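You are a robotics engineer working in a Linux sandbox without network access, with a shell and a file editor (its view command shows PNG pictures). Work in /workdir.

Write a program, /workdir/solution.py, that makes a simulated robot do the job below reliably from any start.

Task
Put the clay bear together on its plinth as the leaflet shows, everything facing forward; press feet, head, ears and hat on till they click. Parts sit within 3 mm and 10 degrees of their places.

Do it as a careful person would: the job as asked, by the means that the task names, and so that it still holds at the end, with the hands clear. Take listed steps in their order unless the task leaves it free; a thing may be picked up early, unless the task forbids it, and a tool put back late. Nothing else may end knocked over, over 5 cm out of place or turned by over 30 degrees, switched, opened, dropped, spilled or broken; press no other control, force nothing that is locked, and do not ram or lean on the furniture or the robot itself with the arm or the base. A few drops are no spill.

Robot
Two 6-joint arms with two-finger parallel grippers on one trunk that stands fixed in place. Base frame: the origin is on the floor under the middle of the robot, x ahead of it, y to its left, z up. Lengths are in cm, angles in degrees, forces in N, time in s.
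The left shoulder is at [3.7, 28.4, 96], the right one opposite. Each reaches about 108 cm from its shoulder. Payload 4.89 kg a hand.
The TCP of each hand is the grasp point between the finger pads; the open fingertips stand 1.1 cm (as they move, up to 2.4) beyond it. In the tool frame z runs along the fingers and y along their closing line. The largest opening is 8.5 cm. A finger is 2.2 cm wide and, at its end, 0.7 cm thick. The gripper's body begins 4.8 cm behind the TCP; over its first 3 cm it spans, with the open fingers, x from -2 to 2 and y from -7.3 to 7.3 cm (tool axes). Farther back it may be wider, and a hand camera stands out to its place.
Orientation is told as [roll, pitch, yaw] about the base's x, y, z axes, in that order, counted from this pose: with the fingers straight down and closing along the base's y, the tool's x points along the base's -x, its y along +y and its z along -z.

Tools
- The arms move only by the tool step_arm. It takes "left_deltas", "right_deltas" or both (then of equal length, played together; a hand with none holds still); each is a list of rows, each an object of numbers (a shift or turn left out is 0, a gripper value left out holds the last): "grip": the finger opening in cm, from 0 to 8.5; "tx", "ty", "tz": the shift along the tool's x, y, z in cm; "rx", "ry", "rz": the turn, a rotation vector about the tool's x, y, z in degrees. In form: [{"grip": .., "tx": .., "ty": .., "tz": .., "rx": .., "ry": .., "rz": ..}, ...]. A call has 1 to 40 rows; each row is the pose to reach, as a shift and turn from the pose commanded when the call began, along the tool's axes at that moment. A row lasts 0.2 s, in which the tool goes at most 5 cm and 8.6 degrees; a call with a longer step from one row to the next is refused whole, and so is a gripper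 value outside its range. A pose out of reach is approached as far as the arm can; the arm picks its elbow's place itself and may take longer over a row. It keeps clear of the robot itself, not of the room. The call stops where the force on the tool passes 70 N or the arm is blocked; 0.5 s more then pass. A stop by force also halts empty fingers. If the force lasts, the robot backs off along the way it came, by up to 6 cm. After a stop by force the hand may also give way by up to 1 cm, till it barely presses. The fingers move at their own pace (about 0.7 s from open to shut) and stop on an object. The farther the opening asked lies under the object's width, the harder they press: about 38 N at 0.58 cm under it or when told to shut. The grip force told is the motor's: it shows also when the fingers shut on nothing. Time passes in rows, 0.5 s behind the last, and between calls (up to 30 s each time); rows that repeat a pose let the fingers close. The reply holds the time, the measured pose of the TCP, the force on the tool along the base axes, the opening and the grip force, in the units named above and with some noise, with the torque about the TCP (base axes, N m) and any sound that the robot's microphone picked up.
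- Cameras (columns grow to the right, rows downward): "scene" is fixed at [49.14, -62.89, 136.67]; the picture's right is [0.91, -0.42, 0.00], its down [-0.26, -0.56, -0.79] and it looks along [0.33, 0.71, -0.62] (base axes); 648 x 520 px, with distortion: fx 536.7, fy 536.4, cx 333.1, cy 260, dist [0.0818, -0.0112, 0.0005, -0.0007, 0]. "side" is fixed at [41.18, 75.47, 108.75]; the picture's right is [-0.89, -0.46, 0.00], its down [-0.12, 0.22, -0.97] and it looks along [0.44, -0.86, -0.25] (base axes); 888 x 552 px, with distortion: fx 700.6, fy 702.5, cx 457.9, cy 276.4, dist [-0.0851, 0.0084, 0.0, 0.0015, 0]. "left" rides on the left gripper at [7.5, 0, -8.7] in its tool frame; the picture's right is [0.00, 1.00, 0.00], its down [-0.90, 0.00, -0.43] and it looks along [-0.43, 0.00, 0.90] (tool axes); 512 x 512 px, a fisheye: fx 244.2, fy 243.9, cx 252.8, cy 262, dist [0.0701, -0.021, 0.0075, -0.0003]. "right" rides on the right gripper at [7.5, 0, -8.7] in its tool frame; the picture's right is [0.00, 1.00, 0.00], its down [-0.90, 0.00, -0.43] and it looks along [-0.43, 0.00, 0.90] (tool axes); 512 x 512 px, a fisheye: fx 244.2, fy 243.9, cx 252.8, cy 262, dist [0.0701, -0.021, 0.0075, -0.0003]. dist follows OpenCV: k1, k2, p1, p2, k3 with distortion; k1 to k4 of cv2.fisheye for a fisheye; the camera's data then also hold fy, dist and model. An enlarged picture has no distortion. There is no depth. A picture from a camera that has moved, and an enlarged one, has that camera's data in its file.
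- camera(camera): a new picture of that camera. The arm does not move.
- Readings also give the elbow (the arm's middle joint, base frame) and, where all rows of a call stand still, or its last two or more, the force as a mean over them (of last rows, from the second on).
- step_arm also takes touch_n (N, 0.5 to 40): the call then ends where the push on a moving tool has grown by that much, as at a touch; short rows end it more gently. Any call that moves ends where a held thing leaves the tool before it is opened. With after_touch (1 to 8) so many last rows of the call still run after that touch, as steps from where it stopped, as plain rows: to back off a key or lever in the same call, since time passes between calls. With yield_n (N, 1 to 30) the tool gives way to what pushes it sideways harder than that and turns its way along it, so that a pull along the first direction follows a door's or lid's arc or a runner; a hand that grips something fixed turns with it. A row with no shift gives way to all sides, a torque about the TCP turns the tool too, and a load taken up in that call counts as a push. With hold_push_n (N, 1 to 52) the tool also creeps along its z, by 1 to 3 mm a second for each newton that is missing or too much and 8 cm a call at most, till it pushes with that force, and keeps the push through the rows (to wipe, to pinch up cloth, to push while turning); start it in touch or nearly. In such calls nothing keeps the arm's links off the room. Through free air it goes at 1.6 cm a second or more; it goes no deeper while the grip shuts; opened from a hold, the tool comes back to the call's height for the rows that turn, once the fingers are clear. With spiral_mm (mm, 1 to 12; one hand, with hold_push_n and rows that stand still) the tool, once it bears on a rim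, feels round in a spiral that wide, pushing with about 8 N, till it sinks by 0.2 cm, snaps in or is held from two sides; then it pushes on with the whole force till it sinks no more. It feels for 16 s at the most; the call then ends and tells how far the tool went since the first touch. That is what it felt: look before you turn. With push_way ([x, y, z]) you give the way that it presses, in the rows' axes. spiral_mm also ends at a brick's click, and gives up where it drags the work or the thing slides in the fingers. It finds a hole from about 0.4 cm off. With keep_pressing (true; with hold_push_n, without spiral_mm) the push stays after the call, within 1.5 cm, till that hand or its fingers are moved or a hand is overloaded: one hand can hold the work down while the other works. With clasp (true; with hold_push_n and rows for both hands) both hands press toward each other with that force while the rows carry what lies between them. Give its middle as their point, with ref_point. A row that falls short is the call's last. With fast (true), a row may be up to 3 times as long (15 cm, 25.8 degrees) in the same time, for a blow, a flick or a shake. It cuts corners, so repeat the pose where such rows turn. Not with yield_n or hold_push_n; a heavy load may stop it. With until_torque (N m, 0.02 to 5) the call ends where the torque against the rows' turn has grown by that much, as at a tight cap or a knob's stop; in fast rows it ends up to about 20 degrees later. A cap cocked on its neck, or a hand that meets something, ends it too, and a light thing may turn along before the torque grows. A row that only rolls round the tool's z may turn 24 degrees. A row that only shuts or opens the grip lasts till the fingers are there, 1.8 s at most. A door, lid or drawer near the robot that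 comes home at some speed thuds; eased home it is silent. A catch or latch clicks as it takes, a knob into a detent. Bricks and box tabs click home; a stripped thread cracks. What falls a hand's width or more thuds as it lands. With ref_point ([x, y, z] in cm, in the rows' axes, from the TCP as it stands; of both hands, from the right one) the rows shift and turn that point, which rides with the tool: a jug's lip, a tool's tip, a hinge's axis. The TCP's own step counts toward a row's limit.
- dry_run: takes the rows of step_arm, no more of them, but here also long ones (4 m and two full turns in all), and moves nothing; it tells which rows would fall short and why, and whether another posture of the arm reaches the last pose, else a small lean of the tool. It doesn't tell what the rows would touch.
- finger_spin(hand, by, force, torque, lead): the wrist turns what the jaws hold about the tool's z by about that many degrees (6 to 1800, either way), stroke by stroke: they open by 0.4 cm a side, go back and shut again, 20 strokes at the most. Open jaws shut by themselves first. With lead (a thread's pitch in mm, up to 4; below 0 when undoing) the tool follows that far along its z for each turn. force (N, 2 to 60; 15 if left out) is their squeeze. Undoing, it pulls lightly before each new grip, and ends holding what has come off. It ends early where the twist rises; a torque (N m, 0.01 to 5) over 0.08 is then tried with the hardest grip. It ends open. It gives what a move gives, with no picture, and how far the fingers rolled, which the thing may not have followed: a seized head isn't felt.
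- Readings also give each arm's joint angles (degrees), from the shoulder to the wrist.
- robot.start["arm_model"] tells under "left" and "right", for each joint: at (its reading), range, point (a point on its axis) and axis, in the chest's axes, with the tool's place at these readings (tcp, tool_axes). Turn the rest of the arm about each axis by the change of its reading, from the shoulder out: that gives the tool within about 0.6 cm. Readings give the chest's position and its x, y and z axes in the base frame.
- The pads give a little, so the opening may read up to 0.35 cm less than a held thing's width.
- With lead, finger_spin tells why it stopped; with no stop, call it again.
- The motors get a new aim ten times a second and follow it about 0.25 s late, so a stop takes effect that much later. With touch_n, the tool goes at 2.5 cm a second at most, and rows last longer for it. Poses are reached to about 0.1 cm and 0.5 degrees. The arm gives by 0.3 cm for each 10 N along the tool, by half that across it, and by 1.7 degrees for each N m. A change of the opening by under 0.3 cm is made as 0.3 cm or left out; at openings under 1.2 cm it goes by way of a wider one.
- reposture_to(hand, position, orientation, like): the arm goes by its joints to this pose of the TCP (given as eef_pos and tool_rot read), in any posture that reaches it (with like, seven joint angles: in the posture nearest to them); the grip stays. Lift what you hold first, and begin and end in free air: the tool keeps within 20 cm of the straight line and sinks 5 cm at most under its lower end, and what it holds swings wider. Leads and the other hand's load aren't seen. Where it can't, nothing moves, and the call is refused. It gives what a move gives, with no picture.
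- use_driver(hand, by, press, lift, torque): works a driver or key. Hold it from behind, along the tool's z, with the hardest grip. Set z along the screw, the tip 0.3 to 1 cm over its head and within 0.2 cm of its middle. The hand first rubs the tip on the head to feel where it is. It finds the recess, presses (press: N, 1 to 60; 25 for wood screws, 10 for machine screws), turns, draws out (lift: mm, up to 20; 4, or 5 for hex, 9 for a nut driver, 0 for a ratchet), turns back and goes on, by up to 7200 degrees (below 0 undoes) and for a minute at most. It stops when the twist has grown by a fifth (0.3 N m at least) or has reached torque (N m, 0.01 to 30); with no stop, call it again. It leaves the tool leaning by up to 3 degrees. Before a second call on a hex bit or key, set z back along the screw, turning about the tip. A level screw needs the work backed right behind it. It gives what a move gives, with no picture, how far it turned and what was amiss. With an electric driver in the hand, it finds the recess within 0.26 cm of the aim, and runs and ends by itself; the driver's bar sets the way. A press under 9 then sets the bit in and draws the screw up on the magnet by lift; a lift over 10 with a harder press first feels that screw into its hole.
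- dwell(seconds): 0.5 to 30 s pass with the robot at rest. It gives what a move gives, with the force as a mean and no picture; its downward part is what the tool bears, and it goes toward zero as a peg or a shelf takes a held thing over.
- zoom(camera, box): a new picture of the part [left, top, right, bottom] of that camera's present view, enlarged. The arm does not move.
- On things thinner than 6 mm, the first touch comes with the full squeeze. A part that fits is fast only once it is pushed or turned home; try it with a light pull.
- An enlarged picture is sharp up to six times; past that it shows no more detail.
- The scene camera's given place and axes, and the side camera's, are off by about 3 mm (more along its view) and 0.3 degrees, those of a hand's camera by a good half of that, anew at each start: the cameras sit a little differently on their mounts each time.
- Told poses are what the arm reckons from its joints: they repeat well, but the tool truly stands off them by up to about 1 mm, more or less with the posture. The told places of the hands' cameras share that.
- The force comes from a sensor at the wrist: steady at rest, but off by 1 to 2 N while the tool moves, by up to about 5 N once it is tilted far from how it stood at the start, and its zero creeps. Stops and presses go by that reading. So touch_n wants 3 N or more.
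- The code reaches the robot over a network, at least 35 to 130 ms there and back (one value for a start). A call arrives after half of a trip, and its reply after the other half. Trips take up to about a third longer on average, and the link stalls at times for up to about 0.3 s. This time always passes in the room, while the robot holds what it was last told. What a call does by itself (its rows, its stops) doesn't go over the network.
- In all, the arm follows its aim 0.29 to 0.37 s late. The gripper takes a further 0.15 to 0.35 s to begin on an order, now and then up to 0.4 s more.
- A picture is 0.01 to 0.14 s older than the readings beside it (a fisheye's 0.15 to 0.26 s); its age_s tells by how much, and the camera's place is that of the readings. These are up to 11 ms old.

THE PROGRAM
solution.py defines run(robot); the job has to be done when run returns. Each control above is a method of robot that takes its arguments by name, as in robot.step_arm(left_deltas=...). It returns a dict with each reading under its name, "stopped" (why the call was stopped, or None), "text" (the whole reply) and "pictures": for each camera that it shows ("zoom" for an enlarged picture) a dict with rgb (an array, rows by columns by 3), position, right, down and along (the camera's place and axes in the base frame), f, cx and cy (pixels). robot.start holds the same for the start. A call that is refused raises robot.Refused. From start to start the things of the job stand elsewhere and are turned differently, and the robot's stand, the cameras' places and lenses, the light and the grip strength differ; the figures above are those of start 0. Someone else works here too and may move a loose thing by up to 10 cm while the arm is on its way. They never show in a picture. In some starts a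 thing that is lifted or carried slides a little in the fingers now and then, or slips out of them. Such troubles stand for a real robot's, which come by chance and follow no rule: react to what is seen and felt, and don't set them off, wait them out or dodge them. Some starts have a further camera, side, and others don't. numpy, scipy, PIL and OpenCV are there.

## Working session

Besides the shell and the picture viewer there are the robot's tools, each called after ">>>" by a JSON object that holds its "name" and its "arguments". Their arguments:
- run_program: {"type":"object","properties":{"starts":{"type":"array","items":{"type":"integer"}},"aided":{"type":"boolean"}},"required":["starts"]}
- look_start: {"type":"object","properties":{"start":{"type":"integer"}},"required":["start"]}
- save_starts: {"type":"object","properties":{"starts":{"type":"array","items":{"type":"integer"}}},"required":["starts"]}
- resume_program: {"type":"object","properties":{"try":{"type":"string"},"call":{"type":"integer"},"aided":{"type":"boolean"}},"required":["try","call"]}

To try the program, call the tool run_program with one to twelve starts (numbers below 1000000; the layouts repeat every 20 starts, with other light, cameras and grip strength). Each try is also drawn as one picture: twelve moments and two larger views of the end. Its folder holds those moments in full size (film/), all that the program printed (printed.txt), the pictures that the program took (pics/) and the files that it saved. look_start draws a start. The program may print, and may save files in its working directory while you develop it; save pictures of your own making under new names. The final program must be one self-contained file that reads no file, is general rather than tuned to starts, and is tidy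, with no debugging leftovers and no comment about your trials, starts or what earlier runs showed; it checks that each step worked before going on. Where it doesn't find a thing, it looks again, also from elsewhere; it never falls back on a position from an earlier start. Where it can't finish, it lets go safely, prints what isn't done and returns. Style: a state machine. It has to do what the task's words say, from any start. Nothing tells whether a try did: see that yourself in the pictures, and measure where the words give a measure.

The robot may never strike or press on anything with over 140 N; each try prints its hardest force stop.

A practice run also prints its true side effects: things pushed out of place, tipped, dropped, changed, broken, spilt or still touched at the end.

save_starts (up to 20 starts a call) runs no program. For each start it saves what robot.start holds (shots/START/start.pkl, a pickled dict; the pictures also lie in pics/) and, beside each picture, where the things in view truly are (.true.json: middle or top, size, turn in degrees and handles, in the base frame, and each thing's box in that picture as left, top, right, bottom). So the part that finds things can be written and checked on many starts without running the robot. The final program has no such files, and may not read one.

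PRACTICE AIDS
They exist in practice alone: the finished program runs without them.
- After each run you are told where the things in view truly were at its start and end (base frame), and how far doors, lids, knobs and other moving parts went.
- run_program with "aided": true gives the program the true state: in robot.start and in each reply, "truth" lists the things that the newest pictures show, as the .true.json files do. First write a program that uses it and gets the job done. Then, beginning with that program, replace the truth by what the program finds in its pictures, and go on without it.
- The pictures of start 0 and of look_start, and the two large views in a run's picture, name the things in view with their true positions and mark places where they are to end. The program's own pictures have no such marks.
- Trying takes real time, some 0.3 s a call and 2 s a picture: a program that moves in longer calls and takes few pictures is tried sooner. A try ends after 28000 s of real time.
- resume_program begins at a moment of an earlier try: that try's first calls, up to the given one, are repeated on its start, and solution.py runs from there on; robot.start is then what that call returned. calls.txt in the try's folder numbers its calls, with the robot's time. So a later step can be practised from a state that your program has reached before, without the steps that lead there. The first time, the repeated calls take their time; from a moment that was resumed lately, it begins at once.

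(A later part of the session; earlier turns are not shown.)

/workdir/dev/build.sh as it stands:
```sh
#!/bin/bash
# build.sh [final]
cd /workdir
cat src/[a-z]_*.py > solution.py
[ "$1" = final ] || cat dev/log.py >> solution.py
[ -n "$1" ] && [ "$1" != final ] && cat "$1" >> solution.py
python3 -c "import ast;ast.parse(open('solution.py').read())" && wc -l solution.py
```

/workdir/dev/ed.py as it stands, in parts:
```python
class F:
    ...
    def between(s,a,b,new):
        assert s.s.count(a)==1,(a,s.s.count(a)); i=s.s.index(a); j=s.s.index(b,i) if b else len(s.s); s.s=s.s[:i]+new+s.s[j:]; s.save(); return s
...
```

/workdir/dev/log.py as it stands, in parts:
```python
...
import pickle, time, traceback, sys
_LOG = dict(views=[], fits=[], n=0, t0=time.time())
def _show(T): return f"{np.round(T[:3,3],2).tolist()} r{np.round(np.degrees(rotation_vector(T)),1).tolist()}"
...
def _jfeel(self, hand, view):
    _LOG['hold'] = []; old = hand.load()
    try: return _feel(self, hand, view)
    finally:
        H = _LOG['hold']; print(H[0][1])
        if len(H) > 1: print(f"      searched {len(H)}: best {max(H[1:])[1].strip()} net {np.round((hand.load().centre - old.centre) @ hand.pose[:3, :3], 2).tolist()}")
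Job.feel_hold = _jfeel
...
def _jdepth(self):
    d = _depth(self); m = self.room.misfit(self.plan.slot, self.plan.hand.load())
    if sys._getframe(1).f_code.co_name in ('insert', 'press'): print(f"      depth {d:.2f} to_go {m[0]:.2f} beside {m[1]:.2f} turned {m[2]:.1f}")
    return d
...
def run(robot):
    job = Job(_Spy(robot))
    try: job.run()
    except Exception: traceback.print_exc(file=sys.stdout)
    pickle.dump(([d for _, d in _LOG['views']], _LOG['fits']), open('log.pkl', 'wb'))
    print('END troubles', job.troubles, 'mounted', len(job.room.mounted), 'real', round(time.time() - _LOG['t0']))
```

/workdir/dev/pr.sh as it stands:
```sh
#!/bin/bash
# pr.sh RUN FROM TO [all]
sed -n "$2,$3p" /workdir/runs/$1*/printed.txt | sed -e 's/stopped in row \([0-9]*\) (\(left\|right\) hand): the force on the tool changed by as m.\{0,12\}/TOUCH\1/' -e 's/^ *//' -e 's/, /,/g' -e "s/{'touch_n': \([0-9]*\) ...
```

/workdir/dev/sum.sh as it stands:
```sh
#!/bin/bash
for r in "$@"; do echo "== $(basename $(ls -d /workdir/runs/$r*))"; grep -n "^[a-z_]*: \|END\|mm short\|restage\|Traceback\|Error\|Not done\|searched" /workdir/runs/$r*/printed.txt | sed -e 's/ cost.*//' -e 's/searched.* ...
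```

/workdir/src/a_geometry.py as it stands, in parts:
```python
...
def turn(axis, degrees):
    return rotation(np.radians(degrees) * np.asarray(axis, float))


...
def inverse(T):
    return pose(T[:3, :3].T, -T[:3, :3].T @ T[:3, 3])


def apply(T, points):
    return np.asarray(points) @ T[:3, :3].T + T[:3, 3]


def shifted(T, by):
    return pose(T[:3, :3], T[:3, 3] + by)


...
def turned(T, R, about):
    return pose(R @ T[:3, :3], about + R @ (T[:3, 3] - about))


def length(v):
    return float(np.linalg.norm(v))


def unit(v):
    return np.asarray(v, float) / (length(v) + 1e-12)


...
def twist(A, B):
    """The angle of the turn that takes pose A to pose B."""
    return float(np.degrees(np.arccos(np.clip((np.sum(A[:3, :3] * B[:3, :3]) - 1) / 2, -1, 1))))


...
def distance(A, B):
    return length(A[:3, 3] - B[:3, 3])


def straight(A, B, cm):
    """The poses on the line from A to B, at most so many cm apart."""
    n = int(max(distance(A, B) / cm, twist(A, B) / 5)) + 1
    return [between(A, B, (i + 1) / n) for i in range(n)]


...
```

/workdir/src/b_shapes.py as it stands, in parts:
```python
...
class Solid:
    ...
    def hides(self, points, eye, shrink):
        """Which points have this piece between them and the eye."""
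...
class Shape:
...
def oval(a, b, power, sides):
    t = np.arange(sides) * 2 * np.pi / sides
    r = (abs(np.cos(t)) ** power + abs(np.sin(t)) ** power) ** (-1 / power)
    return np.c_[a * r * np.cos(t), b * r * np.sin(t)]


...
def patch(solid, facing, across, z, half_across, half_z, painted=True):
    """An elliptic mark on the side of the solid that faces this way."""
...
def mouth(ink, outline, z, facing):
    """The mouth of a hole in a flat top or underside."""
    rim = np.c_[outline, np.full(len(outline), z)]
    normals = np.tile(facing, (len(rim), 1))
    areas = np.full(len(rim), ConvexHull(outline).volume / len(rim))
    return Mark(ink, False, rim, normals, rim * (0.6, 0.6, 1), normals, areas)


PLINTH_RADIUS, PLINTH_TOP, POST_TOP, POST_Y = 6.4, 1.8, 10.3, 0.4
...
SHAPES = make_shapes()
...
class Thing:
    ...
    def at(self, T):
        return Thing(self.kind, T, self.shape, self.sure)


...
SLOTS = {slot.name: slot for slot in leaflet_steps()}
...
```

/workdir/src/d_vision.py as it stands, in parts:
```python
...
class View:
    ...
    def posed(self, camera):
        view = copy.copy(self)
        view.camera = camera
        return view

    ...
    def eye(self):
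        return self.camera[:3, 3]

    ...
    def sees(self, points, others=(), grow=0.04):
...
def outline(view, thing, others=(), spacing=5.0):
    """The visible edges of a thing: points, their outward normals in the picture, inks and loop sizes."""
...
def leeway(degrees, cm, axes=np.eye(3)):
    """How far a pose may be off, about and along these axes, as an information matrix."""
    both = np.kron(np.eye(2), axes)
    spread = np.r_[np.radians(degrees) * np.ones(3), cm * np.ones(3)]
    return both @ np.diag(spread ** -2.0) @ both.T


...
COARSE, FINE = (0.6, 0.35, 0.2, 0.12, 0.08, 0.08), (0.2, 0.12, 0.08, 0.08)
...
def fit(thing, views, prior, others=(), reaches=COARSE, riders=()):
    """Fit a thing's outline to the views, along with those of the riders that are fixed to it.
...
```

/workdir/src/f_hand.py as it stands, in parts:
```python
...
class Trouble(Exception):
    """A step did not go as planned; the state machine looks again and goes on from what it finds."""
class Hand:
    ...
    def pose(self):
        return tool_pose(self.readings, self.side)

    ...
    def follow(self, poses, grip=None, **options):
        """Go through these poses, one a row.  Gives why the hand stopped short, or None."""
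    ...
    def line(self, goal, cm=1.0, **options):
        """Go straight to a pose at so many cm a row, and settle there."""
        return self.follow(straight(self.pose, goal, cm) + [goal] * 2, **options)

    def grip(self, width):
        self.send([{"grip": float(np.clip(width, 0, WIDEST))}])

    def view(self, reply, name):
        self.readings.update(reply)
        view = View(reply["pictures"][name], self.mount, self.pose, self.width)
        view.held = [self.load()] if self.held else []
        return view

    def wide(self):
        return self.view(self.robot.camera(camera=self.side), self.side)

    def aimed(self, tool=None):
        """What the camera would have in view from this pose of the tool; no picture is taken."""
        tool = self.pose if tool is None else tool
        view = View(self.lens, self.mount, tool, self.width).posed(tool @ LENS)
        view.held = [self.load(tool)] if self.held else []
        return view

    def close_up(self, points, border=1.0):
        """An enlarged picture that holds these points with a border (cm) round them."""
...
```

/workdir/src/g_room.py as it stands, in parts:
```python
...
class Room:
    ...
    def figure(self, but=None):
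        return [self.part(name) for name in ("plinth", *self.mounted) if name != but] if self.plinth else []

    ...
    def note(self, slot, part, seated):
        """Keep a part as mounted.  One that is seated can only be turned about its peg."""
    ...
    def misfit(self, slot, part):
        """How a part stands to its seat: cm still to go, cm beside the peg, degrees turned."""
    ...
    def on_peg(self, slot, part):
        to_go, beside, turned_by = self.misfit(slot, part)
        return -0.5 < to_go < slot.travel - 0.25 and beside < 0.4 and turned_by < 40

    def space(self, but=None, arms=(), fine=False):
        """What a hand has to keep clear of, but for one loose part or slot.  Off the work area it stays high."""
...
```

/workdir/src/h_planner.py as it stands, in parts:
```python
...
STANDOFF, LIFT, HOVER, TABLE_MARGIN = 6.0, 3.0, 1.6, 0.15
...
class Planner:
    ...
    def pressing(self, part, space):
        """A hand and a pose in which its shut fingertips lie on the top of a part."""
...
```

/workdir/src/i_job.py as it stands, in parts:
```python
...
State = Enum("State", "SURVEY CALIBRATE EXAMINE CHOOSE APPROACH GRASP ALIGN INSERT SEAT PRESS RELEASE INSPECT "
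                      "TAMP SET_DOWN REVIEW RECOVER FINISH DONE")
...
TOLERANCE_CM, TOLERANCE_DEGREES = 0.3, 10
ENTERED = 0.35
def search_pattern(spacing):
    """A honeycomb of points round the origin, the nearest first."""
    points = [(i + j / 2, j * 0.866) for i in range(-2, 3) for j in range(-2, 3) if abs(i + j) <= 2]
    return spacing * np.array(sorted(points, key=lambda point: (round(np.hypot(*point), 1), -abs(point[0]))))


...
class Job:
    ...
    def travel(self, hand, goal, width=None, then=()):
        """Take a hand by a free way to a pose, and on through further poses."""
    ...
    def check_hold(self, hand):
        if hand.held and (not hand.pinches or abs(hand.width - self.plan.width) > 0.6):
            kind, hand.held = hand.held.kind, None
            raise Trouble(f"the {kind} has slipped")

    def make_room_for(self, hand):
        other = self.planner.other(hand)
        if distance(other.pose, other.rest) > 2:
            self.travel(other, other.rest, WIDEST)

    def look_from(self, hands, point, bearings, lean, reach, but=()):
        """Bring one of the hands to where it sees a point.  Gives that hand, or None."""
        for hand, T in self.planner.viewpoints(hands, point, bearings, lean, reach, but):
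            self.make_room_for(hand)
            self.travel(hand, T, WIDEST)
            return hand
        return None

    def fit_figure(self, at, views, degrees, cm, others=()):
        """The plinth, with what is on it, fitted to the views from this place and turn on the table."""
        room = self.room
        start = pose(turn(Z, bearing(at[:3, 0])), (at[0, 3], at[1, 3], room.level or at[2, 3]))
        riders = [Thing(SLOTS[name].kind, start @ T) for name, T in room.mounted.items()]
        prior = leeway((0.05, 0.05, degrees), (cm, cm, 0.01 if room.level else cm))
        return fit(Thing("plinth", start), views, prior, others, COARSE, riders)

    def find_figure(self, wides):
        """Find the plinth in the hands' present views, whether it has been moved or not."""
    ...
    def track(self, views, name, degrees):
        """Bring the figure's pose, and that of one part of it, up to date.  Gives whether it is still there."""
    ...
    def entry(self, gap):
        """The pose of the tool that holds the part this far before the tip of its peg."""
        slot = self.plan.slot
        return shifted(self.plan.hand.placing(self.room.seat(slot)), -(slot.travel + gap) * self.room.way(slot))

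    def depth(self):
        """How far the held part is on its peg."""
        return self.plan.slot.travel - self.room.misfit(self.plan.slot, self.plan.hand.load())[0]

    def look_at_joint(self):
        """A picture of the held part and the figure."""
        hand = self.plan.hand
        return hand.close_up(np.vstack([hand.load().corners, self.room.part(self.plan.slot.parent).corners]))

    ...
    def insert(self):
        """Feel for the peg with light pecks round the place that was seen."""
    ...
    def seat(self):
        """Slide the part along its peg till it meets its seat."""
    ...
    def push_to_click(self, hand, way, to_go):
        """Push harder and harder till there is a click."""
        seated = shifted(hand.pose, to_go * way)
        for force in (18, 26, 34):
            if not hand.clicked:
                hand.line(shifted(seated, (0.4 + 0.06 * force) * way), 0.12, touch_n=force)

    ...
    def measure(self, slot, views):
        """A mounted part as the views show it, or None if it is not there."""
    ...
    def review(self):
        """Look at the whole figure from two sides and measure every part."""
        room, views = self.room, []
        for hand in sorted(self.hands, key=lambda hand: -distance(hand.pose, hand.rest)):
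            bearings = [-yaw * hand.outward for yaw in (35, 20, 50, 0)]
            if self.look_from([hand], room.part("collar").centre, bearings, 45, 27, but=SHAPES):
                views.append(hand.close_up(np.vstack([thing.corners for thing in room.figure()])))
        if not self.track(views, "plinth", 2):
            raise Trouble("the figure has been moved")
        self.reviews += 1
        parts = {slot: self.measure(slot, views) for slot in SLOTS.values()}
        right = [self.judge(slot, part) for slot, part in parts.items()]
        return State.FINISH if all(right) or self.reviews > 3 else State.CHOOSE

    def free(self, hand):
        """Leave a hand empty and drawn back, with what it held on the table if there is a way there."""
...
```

```bash
cd /workdir; python3 - <<'E'
import sys; sys.path.insert(0,'/workdir/dev'); from ed import F
F('b').rep('''    ear = Shape([lobe], [patch(lobe, -Y, 0, 0.945, 0.54, 0.558), mouth("-red", oval(0.28, 0.28, 2, 20), 0, -Z)], step=0.2)''',
'''    ear = Shape([lobe], [patch(lobe, s * Y, 0, 0.945, 0.54, 0.558) for s in (-1, 1)]
                + [mouth("-red", oval(0.28, 0.28, 2, 20), 0, -Z)], step=0.2)''') \
 .rep('FRONTED = ("foot", "body", "head", "ear")','FRONTED = ("foot", "body", "head")') \
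 .rep('ear=(Y, -Y, -Z, X, -X), collar','ear=(-Y, -Z, X), collar').rep('ear=(-Z, Y), collar','ear=(-Z, -Y), collar') \
 .rep('ear=[(X, 1.97, (0.85, 1.0, 1.15)), (Y, 1.34, (0.85, 1.0, 1.15))]','ear=[(Y, 1.34, (0.85, 1.0, 1.15)), (X, 1.97, (0.85, 1.0, 1.15))]')
F('d').rep('''    seen = view.sees(points, others)
    for other''','''    for other''').rep('''                seen &= (inks != "red") | ~solid.hides(local, beyond, -0.03)
''','''                inks[(inks == "red") & solid.hides(local, beyond, -0.03)] = "any"
    seen = view.sees(points, others)
''').rep('''COARSE, FINE = (0.6, 0.35, 0.2, 0.12, 0.08, 0.08), (0.2, 0.12, 0.08, 0.08)''',
'''ROUGH, FINE = (0.6, 0.35, 0.2), (0.2, 0.12, 0.08, 0.08)
THOROUGH = ROUGH + FINE[1:]''').rep('reaches=COARSE','reaches=THOROUGH') \
 .rep('tolerance = max(0.04, 1.7 /','tolerance = max(reaches[-1] / 2, 1.7 /')
F('e').rep('(0.45, 0.25, 0.15, 0.1))','(0.45, 0.25, 0.15, 0.08))')
F('f').rep('''        self.held, self.clicked = None, False
''','''        self.held, self.sounds = None, []
''').rep('''    def load(self, tool=None):''','''    @property
    def clicked(self):
        """Whether a part was heard to click, and not to come off again."""
        return next((sound != "pop" for sound in self.sounds[::-1] if sound in ("snap", "click", "pop")), False)

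    def load(self, tool=None):''').rep('''        for sound in str(reply.get("heard") or "").replace(",", " ").split():
            self.clicked = {"snap": True, "click": True, "pop": False}.get(sound, self.clicked)
''','''        self.sounds += str(reply.get("heard") or "").replace(",", " ").split()
''')
E
grep -n "COARSE" src/*.py dev/log.py; grep -ho "'heard': '[a-z ,]*'" runs/*/printed.txt | sort | uniq -c; grep -n "reaches=" src/e_finding.py src/i_job.py
```

```text
src/i_job.py:92:        return fit(Thing("plinth", start), views, prior, others, COARSE, riders)
src/i_job.py:138:                    options.append(fit(expected.at(guess), [view], prior, others, COARSE[1:]))
src/i_job.py:263:            seen, agreement = fit(part, [view], ASKEW, others, (1.0,) + COARSE)
dev/log.py:22:def fit(thing, views, prior, others=(), reaches=COARSE, riders=()):
      1 'heard': 'pop'
     23 'heard': 'snap'
src/e_finding.py:38:        middle = fit(plinth, [view], RESTING, reaches=(1, 0.6, 0.3, 0.2))[0].pose[:3, 3]
src/e_finding.py:74:        found.append(fit(leaflet, views, leeway((0.1, 0.1, 3), (1, 1.5, 0.1)), reaches=(1.5, 1, 0.6))[0])
src/i_job.py:100:                            leeway(0.1, (2, 2, 0.05 if room.level else 2)), reaches=(1.5, 1, 0.5, 0.3))
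```

```bash
cd /workdir; python3 - <<'E'
import sys; sys.path.insert(0,'/workdir/dev'); from ed import F
F('a').rep('import itertools\n','import itertools\nfrom collections import Counter\n')
j=F('i')
j.rep('''        self.setbacks = self.troubles''','''        self.corrections, self.flaws = Counter(), {}
        self.setbacks = self.troubles''')
j.rep('def fit_figure(self, at, views, degrees, cm, others=()):','def fit_figure(self, at, views, degrees, cm, reaches, others=()):')
j.rep('(cm, cm, 0.01 if room.level else cm))','(cm, cm, 0.04 if room.level else cm))').rep('prior, others, COARSE, riders)','prior, others, reaches, riders)')
j.rep('''                fitted, agreement = self.fit_figure(pose(turn(Z, yaw), plinth.pose[:3, 3]), views, 5, 0.5)
''','''                start = pose(turn(Z, yaw), plinth.pose[:3, 3])
                fitted, agreement = self.fit_figure(start, views, 5, 0.5, THOROUGH[:-2])
''')
j.between('        plinth, agreement = self.fit_figure(room.plinth.pose, views, degrees, 0.3, room.loose)','    def level_at','''        plinth, agreement = self.fit_figure(room.plinth.pose, views, degrees, 0.3, ROUGH, room.loose)
        if agreement < 0.3 or distance(plinth.pose, room.plinth.pose) > 1:
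            return False
        room.plinth = self.fit_figure(plinth.pose, views, min(degrees, 0.5), 0.1, FINE, room.loose)[0]
        if name != "plinth":
            part, agreement = fit(room.part(name), views, leeway((0.3, 0.3, 2), 0.03), room.figure(but=name), FINE)
            if agreement > 0.25:
                room.mounted[name] = inverse(room.plinth.pose) @ part.pose
        return True

    def feel_hold(self, hand, view):
        """See how the part sits in the fingers, as it may have slid down and swung.

        Gives how far that was, or None if the part is not to be made out.
        """
        expected, view.held = hand.load(), []
        closing, others = hand.pose[:3, 1], self.room.near(expected.centre)
        down = unit(closing * closing[2] - Z)
        axes = np.array([np.cross(closing, down), closing, down]).T
        snug, loose = leeway(1, (0.05, 0.1, 0.05), axes), leeway((1, 8, 1), (0.1, 0.1, 0.3), axes)
        seen, score = fit(expected, [view], snug, others, FINE)
        if score < 0.5:
            score += 0.12
            for drop, swing in itertools.product((0, 0.4, 0.8), (0, -15, 15, -30, 30)):
                guess = turned(shifted(expected.pose, drop * down), turn(closing, swing), expected.centre)
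                other, agreement = fit(expected.at(guess), [view], loose, others, THOROUGH[1:])
                if agreement - 0.05 * drop - 0.001 * abs(swing) > score:
                    seen, score = other, agreement - 0.05 * drop - 0.001 * abs(swing)
        made_out = fit(seen, [view], snug, others, FINE[:1])[1] > 0.35
        if made_out:
            hand.held = seen.at(inverse(hand.pose) @ seen.pose)
        view.held = [hand.load()]
        return length(seen.centre - expected.centre) + twist(seen.pose, expected.pose) / 20 if made_out else None

    def look_round(self):
        """Views of the whole figure from its two sides."""
        room, views = self.room, []
        for hand in sorted(self.hands, key=lambda hand: -distance(hand.pose, hand.rest)):
            bearings = [-yaw * hand.outward for yaw in (35, 20, 50, 0)]
            if self.look_from([hand], apply(room.plinth.pose, SLOTS["collar"].root), bearings, 45, 27, but=SHAPES):
                views.append(hand.close_up(np.vstack([thing.corners for thing in room.figure()])))
        if not views or not self.track(views, "plinth", 2):
            raise Trouble("the figure is no longer where it stood")
        return views

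''')
j.rep('(1.0,) + COARSE)','(1.0,) + THOROUGH)')
j.rep('hand.held, hand.clicked, self.aims = part.at(inverse(hand.pose) @ held), False, 0','hand.held, hand.sounds, self.aims = part.at(inverse(hand.pose) @ held), [], 0')
j.between('        if not self.track([far], slot.parent, 2):','    def seat(self)','''        if slid is None:
            print(f"the {slot.kind} is not to be made out in the fingers")
            return State.SET_DOWN
        if not self.track([far], slot.parent, 2):
            self.find_figure([each.wide() for each in self.hands])
            return State.ALIGN
        if slid > 0.5:
            return State.ALIGN
        hover = self.entry(0.4)
        self.travel(hand, self.entry(HOVER), then=straight(self.entry(HOVER), hover, 0.4) + [hover] * 2)
        near = self.look_at_joint()
        if (self.feel_hold(hand, near) or 0) > 0.5 or not self.track([far, near], slot.parent, 0.05):
            hand.line(self.entry(HOVER))
            return State.ALIGN
        return State.INSERT

    def peck(self, offset):
        """Try the part lightly on its peg, so far off the place that was seen.  Gives how deep it went."""
        hand, slot = self.plan.hand, self.plan.slot
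        way = self.room.way(slot)
        across = unit(np.cross(way, hand.load().centre - hand.aimed().eye))
        before = shifted(self.entry(0.3), offset[0] * np.cross(across, way) + offset[1] * across)
        goal = shifted(before, (0.9 if slot.sideways else 1.4) * way)
        hand.line(before, 0.3)
        hand.follow(straight(before, goal, 0.13) + [goal], touch_n=4 if slot.sideways else 7)
        self.check_hold(hand)
        if slot.sideways and not self.track([self.look_at_joint()], slot.parent, 1):
            return None
        return self.depth()

    def insert(self):
        """Feel for the peg round the place that was seen, till the part sinks onto it."""
        hand, slot = self.plan.hand, self.plan.slot
        offsets, depths = search_pattern(0.2 if slot.travel > 1 and not slot.sideways else 0.14), []
        for offset in offsets[:7 if self.aims < 2 else None]:
            if (depth := self.peck(offset)) is None:
                break
            depths.append(depth)
            if max(depths) - min(0, *depths) > ENTERED:
                if depth < max(depths):
                    self.peck(offsets[np.argmax(depths)])
                return State.SEAT
        hand.line(shifted(hand.pose, -(HOVER + max(0, self.depth())) * self.room.way(slot)), 0.5)
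        return State.ALIGN

''')
j.rep('''        sideways = slot.way @ Z > -0.5
        if to_go > 0.2 or sideways:''','''        if to_go > 0.2 or slot.sideways:''').rep('(0.12 if sideways else 0.6)','(0.12 if slot.sideways else 0.6)').rep('''                        touch_n=4 if sideways else 7)
        return State.PRESS''','''                        touch_n=4 if slot.sideways else 7)
        return State.PRESS''')
j.between('        prior = leeway(4, (0.05, 0.05, 0.15) if','    def set_down','''        along = 0.03 if slot.name in self.clicked else 0.15
        prior = leeway(4, along if slot.sideways else (0.05, 0.05, along))
        part, agreement = max((fit(start, views, prior, room.figure(but=slot.name)) for start in starts),
                              key=lambda pair: pair[1])
        return part if agreement > 0.25 else None

    def judge(self, slot, part):
        """Gives whether a part stays as it is.  One that does not sit right, and can be moved, counts as loose again."""
        room = self.room
        if not part or not room.on_peg(slot, part):
            del room.mounted[slot.name]
            raise Trouble(f"the {slot.name} is not on its peg")
        to_go, beside, turned_by = room.misfit(slot, part)
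        off = max(np.hypot(to_go, beside) / TOLERANCE_CM, turned_by / TOLERANCE_DEGREES)
        verdict = f"the {slot.name} is {10 * to_go:.1f} mm short and {turned_by:.0f} degrees off"
        self.flaws[slot.name] = verdict if off > 1 else None
        if off < 0.7 or slot.name in self.clicked or self.corrections[slot.name] > 2:
            room.note(slot, part, seated=True)
            return True
        print(verdict)
        del room.mounted[slot.name]
        self.corrections[slot.name] += 1
        part.sure = True
        room.loose.append(part)
        return False

    def inspect(self):
        """See whether the part that was just let go sits where it should."""
        room, hand, slot = self.room, self.plan.hand, self.plan.slot
        view = hand.close_up(np.vstack([room.part(slot.name).corners, room.part(slot.parent).corners]))
        self.track([view], slot.parent, 0.3)
        part = self.measure(slot, [view])
        if not part:
            part = room.part(slot.name) if slot.name in self.clicked else self.measure(slot, self.look_round())
        if not self.judge(slot, part):
            return State.CHOOSE
        print(f"the {slot.name} is on")
        self.setbacks = 0
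        return State.TAMP if slot.clicks and slot.name not in self.clicked else State.CHOOSE

    def tamp(self):
        """Press from above, with shut fingers, on a part that has not clicked in the grip."""
        slot = self.plan.slot
        part = self.room.part(slot.name)
        hand, T = self.planner.pressing(part, self.room.space(but=slot.name, fine=True))
        if hand:
            self.make_room_for(hand)
            self.travel(hand, shifted(T, LIFT * Z), 0)
            hand.sounds = []
            hand.line(shifted(T, -0.8 * Z), 0.2, touch_n=5)
            self.push_to_click(hand, -Z, 0)
            hand.line(shifted(T, LIFT * Z))
            if hand.clicked:
                self.clicked.add(slot.name)
        return State.CHOOSE

''')
j.between('        room, views = self.room, []\n        for hand in sorted(self.hands, key=lambda hand: -distance(hand.pose, hand.rest)):\n            bearings = [-yaw * hand.outward for yaw in (35, 20, 50, 0)]\n            if self.look_from([hand], room.part("collar")','    def free(','''        views = self.look_round()
        parts = {slot: self.measure(slot, views) for slot in SLOTS.values()}
        right = [self.judge(slot, part) for slot, part in parts.items()]
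        return State.FINISH if all(right) else State.CHOOSE

''')
j.rep('self.aims = self.reviews = 0','self.aims = 0')
j.rep('''        missing = [name for name in SLOTS if name not in self.room.mounted]
        print("Not done: " + ", ".join(missing) if missing else "The bear is put together.")
''','''        undone = [f"the {name} is not on" if name not in self.room.mounted else
                  f"the {name} has not clicked" if slot.clicks and name not in self.clicked else self.flaws.get(name)
                  for name, slot in SLOTS.items()]
        print("Not done: " + "; ".join(filter(None, undone)) if any(undone) else "The bear is put together.")
''').rep('''            if missing:
                self.free(hand)''','''            if hand.held or hand.pinches:
                self.free(hand)''')
F('b').rep('''    @property
    def tip(self):''','''    @property
    def sideways(self):
        return self.way @ Z > -0.5

    @property
    def tip(self):''')
F('h').rep('''                options.append((clear + view.sees(halo).mean() + view.sees(points).mean()
                                - 0.04 * distance(T, entry), T))''','''                stands_out = np.mean(outline(view.posed(view.camera, held=[]), hand.load(T), self.room.figure())[2] != "any")
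                options.append((clear + view.sees(halo).mean() + view.sees(points).mean() + 0.5 * stands_out
                                - 0.04 * distance(T, entry), T))''')
E
grep -n "posed(" src/*.py | cut -c1-140; sed -n '/def sighting/,/Ways/p' src/h_planner.py
```

```text
src/d_vision.py:22:    def posed(self, camera):
src/d_vision.py:238:            view = view.posed(shifted(view.camera, errors[i, :3]))
src/d_vision.py:278:            view = view.posed(shifted(view.told @ mounts[k], state[own]))
src/f_hand.py:91:        view = View(self.lens, self.mount, tool, self.width).posed(tool @ LENS)
src/h_planner.py:316:                stands_out = np.mean(outline(view.posed(view.camera, held=[]), hand.load(T), self.room.figure())[2] != 
    def sighting(self, hand, slot):
        """A pose near the slot from which the camera sees the peg and its parent past the held part."""
        parent, way, space = self.room.part(slot.parent), self.room.way(slot), self.room.space()
        entry = shifted(hand.placing(self.room.seat(slot)), -slot.travel * way)
        points, tip = apply(parent.pose, parent.shape.sparse), apply(parent.pose, slot.tip)
        options = []
        for up, back, aside, inward in itertools.product((2, 4), (0, 3, 6), (0, 3, 6), (0, 4)):
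            T = shifted(backed(entry, back), -up * way - aside * entry[:3, 0] - inward * X)
            if self.is_free(hand, T, space, hand.width, 0.8):
                view = hand.aimed(T)
                halo = tip + 0.7 * np.vstack([np.eye(3), -np.eye(3)])
                clear = view.sees((tip - 0.1 * way)[None], self.room.figure())[0]
                stands_out = np.mean(outline(view.posed(view.camera, held=[]), hand.load(T), self.room.figure())[2] != "any")
                options.append((clear + view.sees(halo).mean() + view.sees(points).mean() + 0.5 * stands_out
                                - 0.04 * distance(T, entry), T))
        return max(options, key=lambda option: option[0], default=(0, None))[1]

    # Ways
```

```bash
cd /workdir; python3 - <<'E'
import sys; sys.path.insert(0,'/workdir/dev'); from ed import F
F('h').between('                view = hand.aimed(T)\n                halo','        return max(options, key=lambda option: option[0], default=(0, None))[1]','''                view = hand.aimed(T)
                in_view = view.sees((tip - 0.1 * way)[None], figure)[0] + view.sees(halo).mean() + view.sees(points).mean()
                inks = outline(view, view.held.pop(), figure)[2]
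                stands_out = np.sum(inks != "any") / (len(inks) + 1)
                options.append((in_view + 0.5 * stands_out - 0.04 * distance(T, entry), T))
''').rep('''        options = []
        for up, back''','''        halo, figure, options = tip + 0.7 * np.vstack([np.eye(3), -np.eye(3)]), self.room.figure(), []
        for up, back''')
F('b').rep('''    @property
    def sideways(self):''','''    @property
    def on_post(self):
        return self.root[:2] == (0, POST_Y)

    @property
    def sideways(self):''')
F('i').rep('0.2 if slot.travel > 1 and not slot.sideways else 0.14','0.2 if slot.on_post else 0.14') \
 .between('        """Look at the whole figure from two sides and measure every part."""','    def free(','''        """Measure once more the parts that the head does not lock on the post."""
        views = self.look_round()
        right = [self.judge(slot, self.measure(slot, views)) for slot in SLOTS.values() if not slot.on_post]
        return State.FINISH if all(right) else State.CHOOSE

''').rep('''            if hand.held or hand.pinches:
                self.free(hand)''','''            self.free(hand)''')
l=F('/workdir/dev/log.py')
l.rep('reaches=COARSE','reaches=THOROUGH')
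l.rep("_LOG = dict(","""import builtins
_OUT = open('log.txt', 'w') if __name__ != '__main__' else None
def print(*a, **k):
    builtins.print(*a, file=_OUT, flush=True)
    if not str(a[0]).startswith((' ', '[')) and not str(a[0]).endswith(' is on'): builtins.print(*a)
_LOG = dict(""")
l.rep("except Exception: traceback.print_exc(file=sys.stdout)","except Exception: print(traceback.format_exc())")
l.rep("print(H[0][1])\n        if len(H) > 1: print(f\"      searched {len(H)}: best {max(H[1:])[1].strip()} net","print(H[0][1], f'rough {H[-1][0]:.2f}'); H.pop()\n        if len(H) > 1: print(f\"      searched: best {max(H[1:])[1].strip()} net")
l.rep("in ('insert', 'press')","in ('peck', 'press')")
E
sed -i 's#/printed.txt#/log.txt#' dev/pr.sh dev/sum.sh; grep -n "ear" dev/p1.py dev/c1.py | cut -c1-220; sed -i "s/if k=='ear': return resting('ear',Y,0,0,0,73.5).at(.*/if k=='ear': return resting('ear',-Y,t['yaw'],*t['centre'][:2],73.5)/" dev/p1.py; dev/build.sh; time python3 dev/p1.py 1 3
```

```text
dev/p1.py:8:    if k=='ear': return resting('ear',Y,0,0,0,73.5).at(pose(turn(Z,t['yaw']+180)@turn(X,-90),np.array(t['centre'])-turn(Z,t['yaw']+180)@turn(X,-90)@SHAPES[k].centre))
dev/p1.py:45:        room,H=setup(n); print('start',n,room.plinth.pose[:2,3],[(l.pose[:2,3].round(1).tolist(),round(bearing(l.pose[:3,0]))) for l in room.leaflets]); play(room,H)
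dev/c1.py:6:    if k=='ear': return resting('ear',Y,0,0,0,73.5).at(pose(turn(Z,t['yaw']+180)@turn(X,-90),np.array(t['centre'])-turn(Z,t['yaw']+180)@turn(X,-90)@SHAPES[k].centre))
2225 solution.py
start 1 [66.8 -4. ] [([86.9, 5.2], -87), ([86.2, -75.6], -90)]
  left foot    right c=0.4 w=2.6 lean 0/0 tip [0.   0.   0.15] cam_z 0.0 q [120.  90.  43.] [93. 90. 21.] rows [21, 14, 13]  0.7s 0.2s
  right foot   right c=0.4 w=2.6 lean 0/0 tip [0.   0.   0.15] cam_z 0.0 q [99. 90. 58.] [88. 90. 24.] rows [13, 15, 9]  0.3s 0.2s
  body         left  c=0.2 w=4.8 lean 0/0 tip [0.  0.  2.3] cam_z 0.0 q [111.  90. -45.] [ 73.  90. -63.] rows [20, 21, 4]  0.3s 0.2s
  right arm    left  c=0.1 w=2.25 lean 0/0 tip [-0.3  0.   1. ] cam_z 0.0 q [102.  90. -72.] [ 78.  90. -66.] rows [21, 17, 9]  0.9s 0.2s
  left arm     left  c=0.2 w=2.25 lean 0/0 tip [0.3 0.  1. ] cam_z 0.0 q [ 57.  90. 143.] [ 67.  90. 119.] rows [36, 17, 9]  0.5s 0.2s
  collar       left  c=0.6 w=4.2 lean 0/0 tip [ 0.   -0.    0.15] cam_z 0.0 q [106.  90.   6.] [  71.   90. -153.] rows [23, 30, 4]  0.2s 0.2s
  head         right c=0.1 w=4.6 lean 0/0 tip [0.  0.  1.4] cam_z 0.0 q [ 90.  90. 147.] [ 81.  90. 111.] rows [32, 15, 5]  0.2s 0.3s
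  RESTAGE ear  right c=3.1 w=1.97 lean 8/59 tip [ 0.   -0.38  1.15] cam_z 0.9 q [  98.   85. -137.] [ 113.  131. -148.] rows [46, 23, 23]  12.3s 0.1s
  left ear     right c=0.0 w=1.34 lean 0/0 tip [0.   0.   0.15] cam_z 0.0 q [100.  90. -55.] [ 81.  90. 110.] rows [29, 30, 3]  0.4s 0.3s
  RESTAGE ear  left  c=26.6 w=1.97 lean 0/0 tip [ 0.   -0.52  0.7 ] cam_z 0.0 q [86. 90. 39.] [109.  90.  16.] rows [30, 7, 7]  9.5s 0.0s
  RESTAGE ear  left  c=3.1 w=1.97 lean 45/21 tip [0.   0.26 0.27] cam_z 0.4 q [128. 106.  17.] [108.  73. 127.] rows [19, 32, 32]  2.8s 0.1s
  right ear    left  c=0.0 w=1.34 lean 0/0 tip [0.   0.   0.15] cam_z 0.0 q [95. 90. 42.] [ 71.  90. -65.] rows [17, 29, 4]  0.3s 0.2s
  RESTAGE hat  right c=3.3 w=1.8 lean 57/21 tip [ 0.   -0.01  0.2 ] cam_z -0.4 q [136.  45. 139.] [104.  69. -94.] rows [34, 44, 44]  3.7s 0.1s
  hat          right c=0.3 w=1.8 lean 0/0 tip [ 0.   -0.    0.15] cam_z 0.0 q [100.  90.  95.] [ 79.  90. 111.] rows [30, 13, 4]  0.4s 0.2s
start 3 [71.8  1. ] [([85.2, 5.4], -89)]
  right foot   left  c=0.4 w=2.6 lean 0/0 tip [0.   0.   0.15] cam_z 0.0 q [ 94.  90. -94.] [81. 90. 22.] rows [23, 23, 14]  0.5s 0.2s
  left foot    left  c=0.3 w=2.6 lean 0/0 tip [0.   0.   0.15] cam_z 0.0 q [116.  90. -73.] [76. 90. 25.] rows [19, 24, 13]  0.2s 0.2s
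  body         left  c=0.0 w=4.8 lean 0/0 tip [0.  0.  2.3] cam_z 0.0 q [ 90.  90. 154.] [ 69.  90. -68.] rows [33, 46, 4]  0.2s 0.2s
  right arm    left  c=0.1 w=2.25 lean 0/0 tip [0.3 0.  1. ] cam_z 0.0 q [123.  90.  -8.] [ 74.  90. -71.] rows [15, 19, 9]  0.7s 0.2s
  left arm     right c=0.2 w=2.25 lean 0/0 tip [0.3 0.  1. ] cam_z 0.0 q [103.  90.   1.] [ 72.  90. -69.] rows [24, 14, 14]  0.4s 0.2s
  collar       right c=0.5 w=4.2 lean 0/0 tip [0.   0.   0.15] cam_z 0.0 q [ 123.   90. -123.] [65. 90. 23.] rows [16, 27, 4]  0.1s 0.2s
  head         right c=0.0 w=4.6 lean 0/0 tip [0.  0.  1.4] cam_z 0.0 q [ 82.  90. 103.] [ 64.  90. 113.] rows [17, 12, 5]  0.3s 0.2s
  RESTAGE ear  right c=3.1 w=1.97 lean 8/59 tip [ 0.   -0.38  1.15] cam_z 0.9 q [94. 94. 34.] [87. 46. 36.] rows [23, 23, 23]  5.0s 0.1s
  left ear     right c=0.0 w=1.34 lean 0/0 tip [-0.    0.    0.15] cam_z 0.0 q [103.  90. -18.] [ 65.  90. -68.] rows [26, 16, 4]  0.3s 0.2s
  RESTAGE ear  right c=3.1 w=1.97 lean 8/59 tip [ 0.   -0.38  1.15] cam_z 0.9 q [ 83.  88. -12.] [ 106.  134. -143.] rows [21, 34, 34]  2.2s 0.1s
  right ear    right c=0.1 w=1.34 lean 0/0 tip [0.   0.   0.15] cam_z 0.0 q [ 94.  90. -50.] [ 59.  90. 115.] rows [29, 34, 4]  0.3s 0.2s
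  RESTAGE hat  right c=3.2 w=1.8 lean 20/59 tip [0.   0.38 1.  ] cam_z 0.9 q [110. 109.  87.] [ 59. 127. -27.] rows [18, 34, 34]  1.9s 0.0s
  hat          right c=0.3 w=1.8 lean 0/0 tip [ 0.   -0.    0.15] cam_z 0.0 q [103.  90. -59.] [ 62.  90. 113.] rows [20, 31, 4]  0.3s 0.2s
real	0m51.440s
user	0m50.154s
sys	0m0.465s
```

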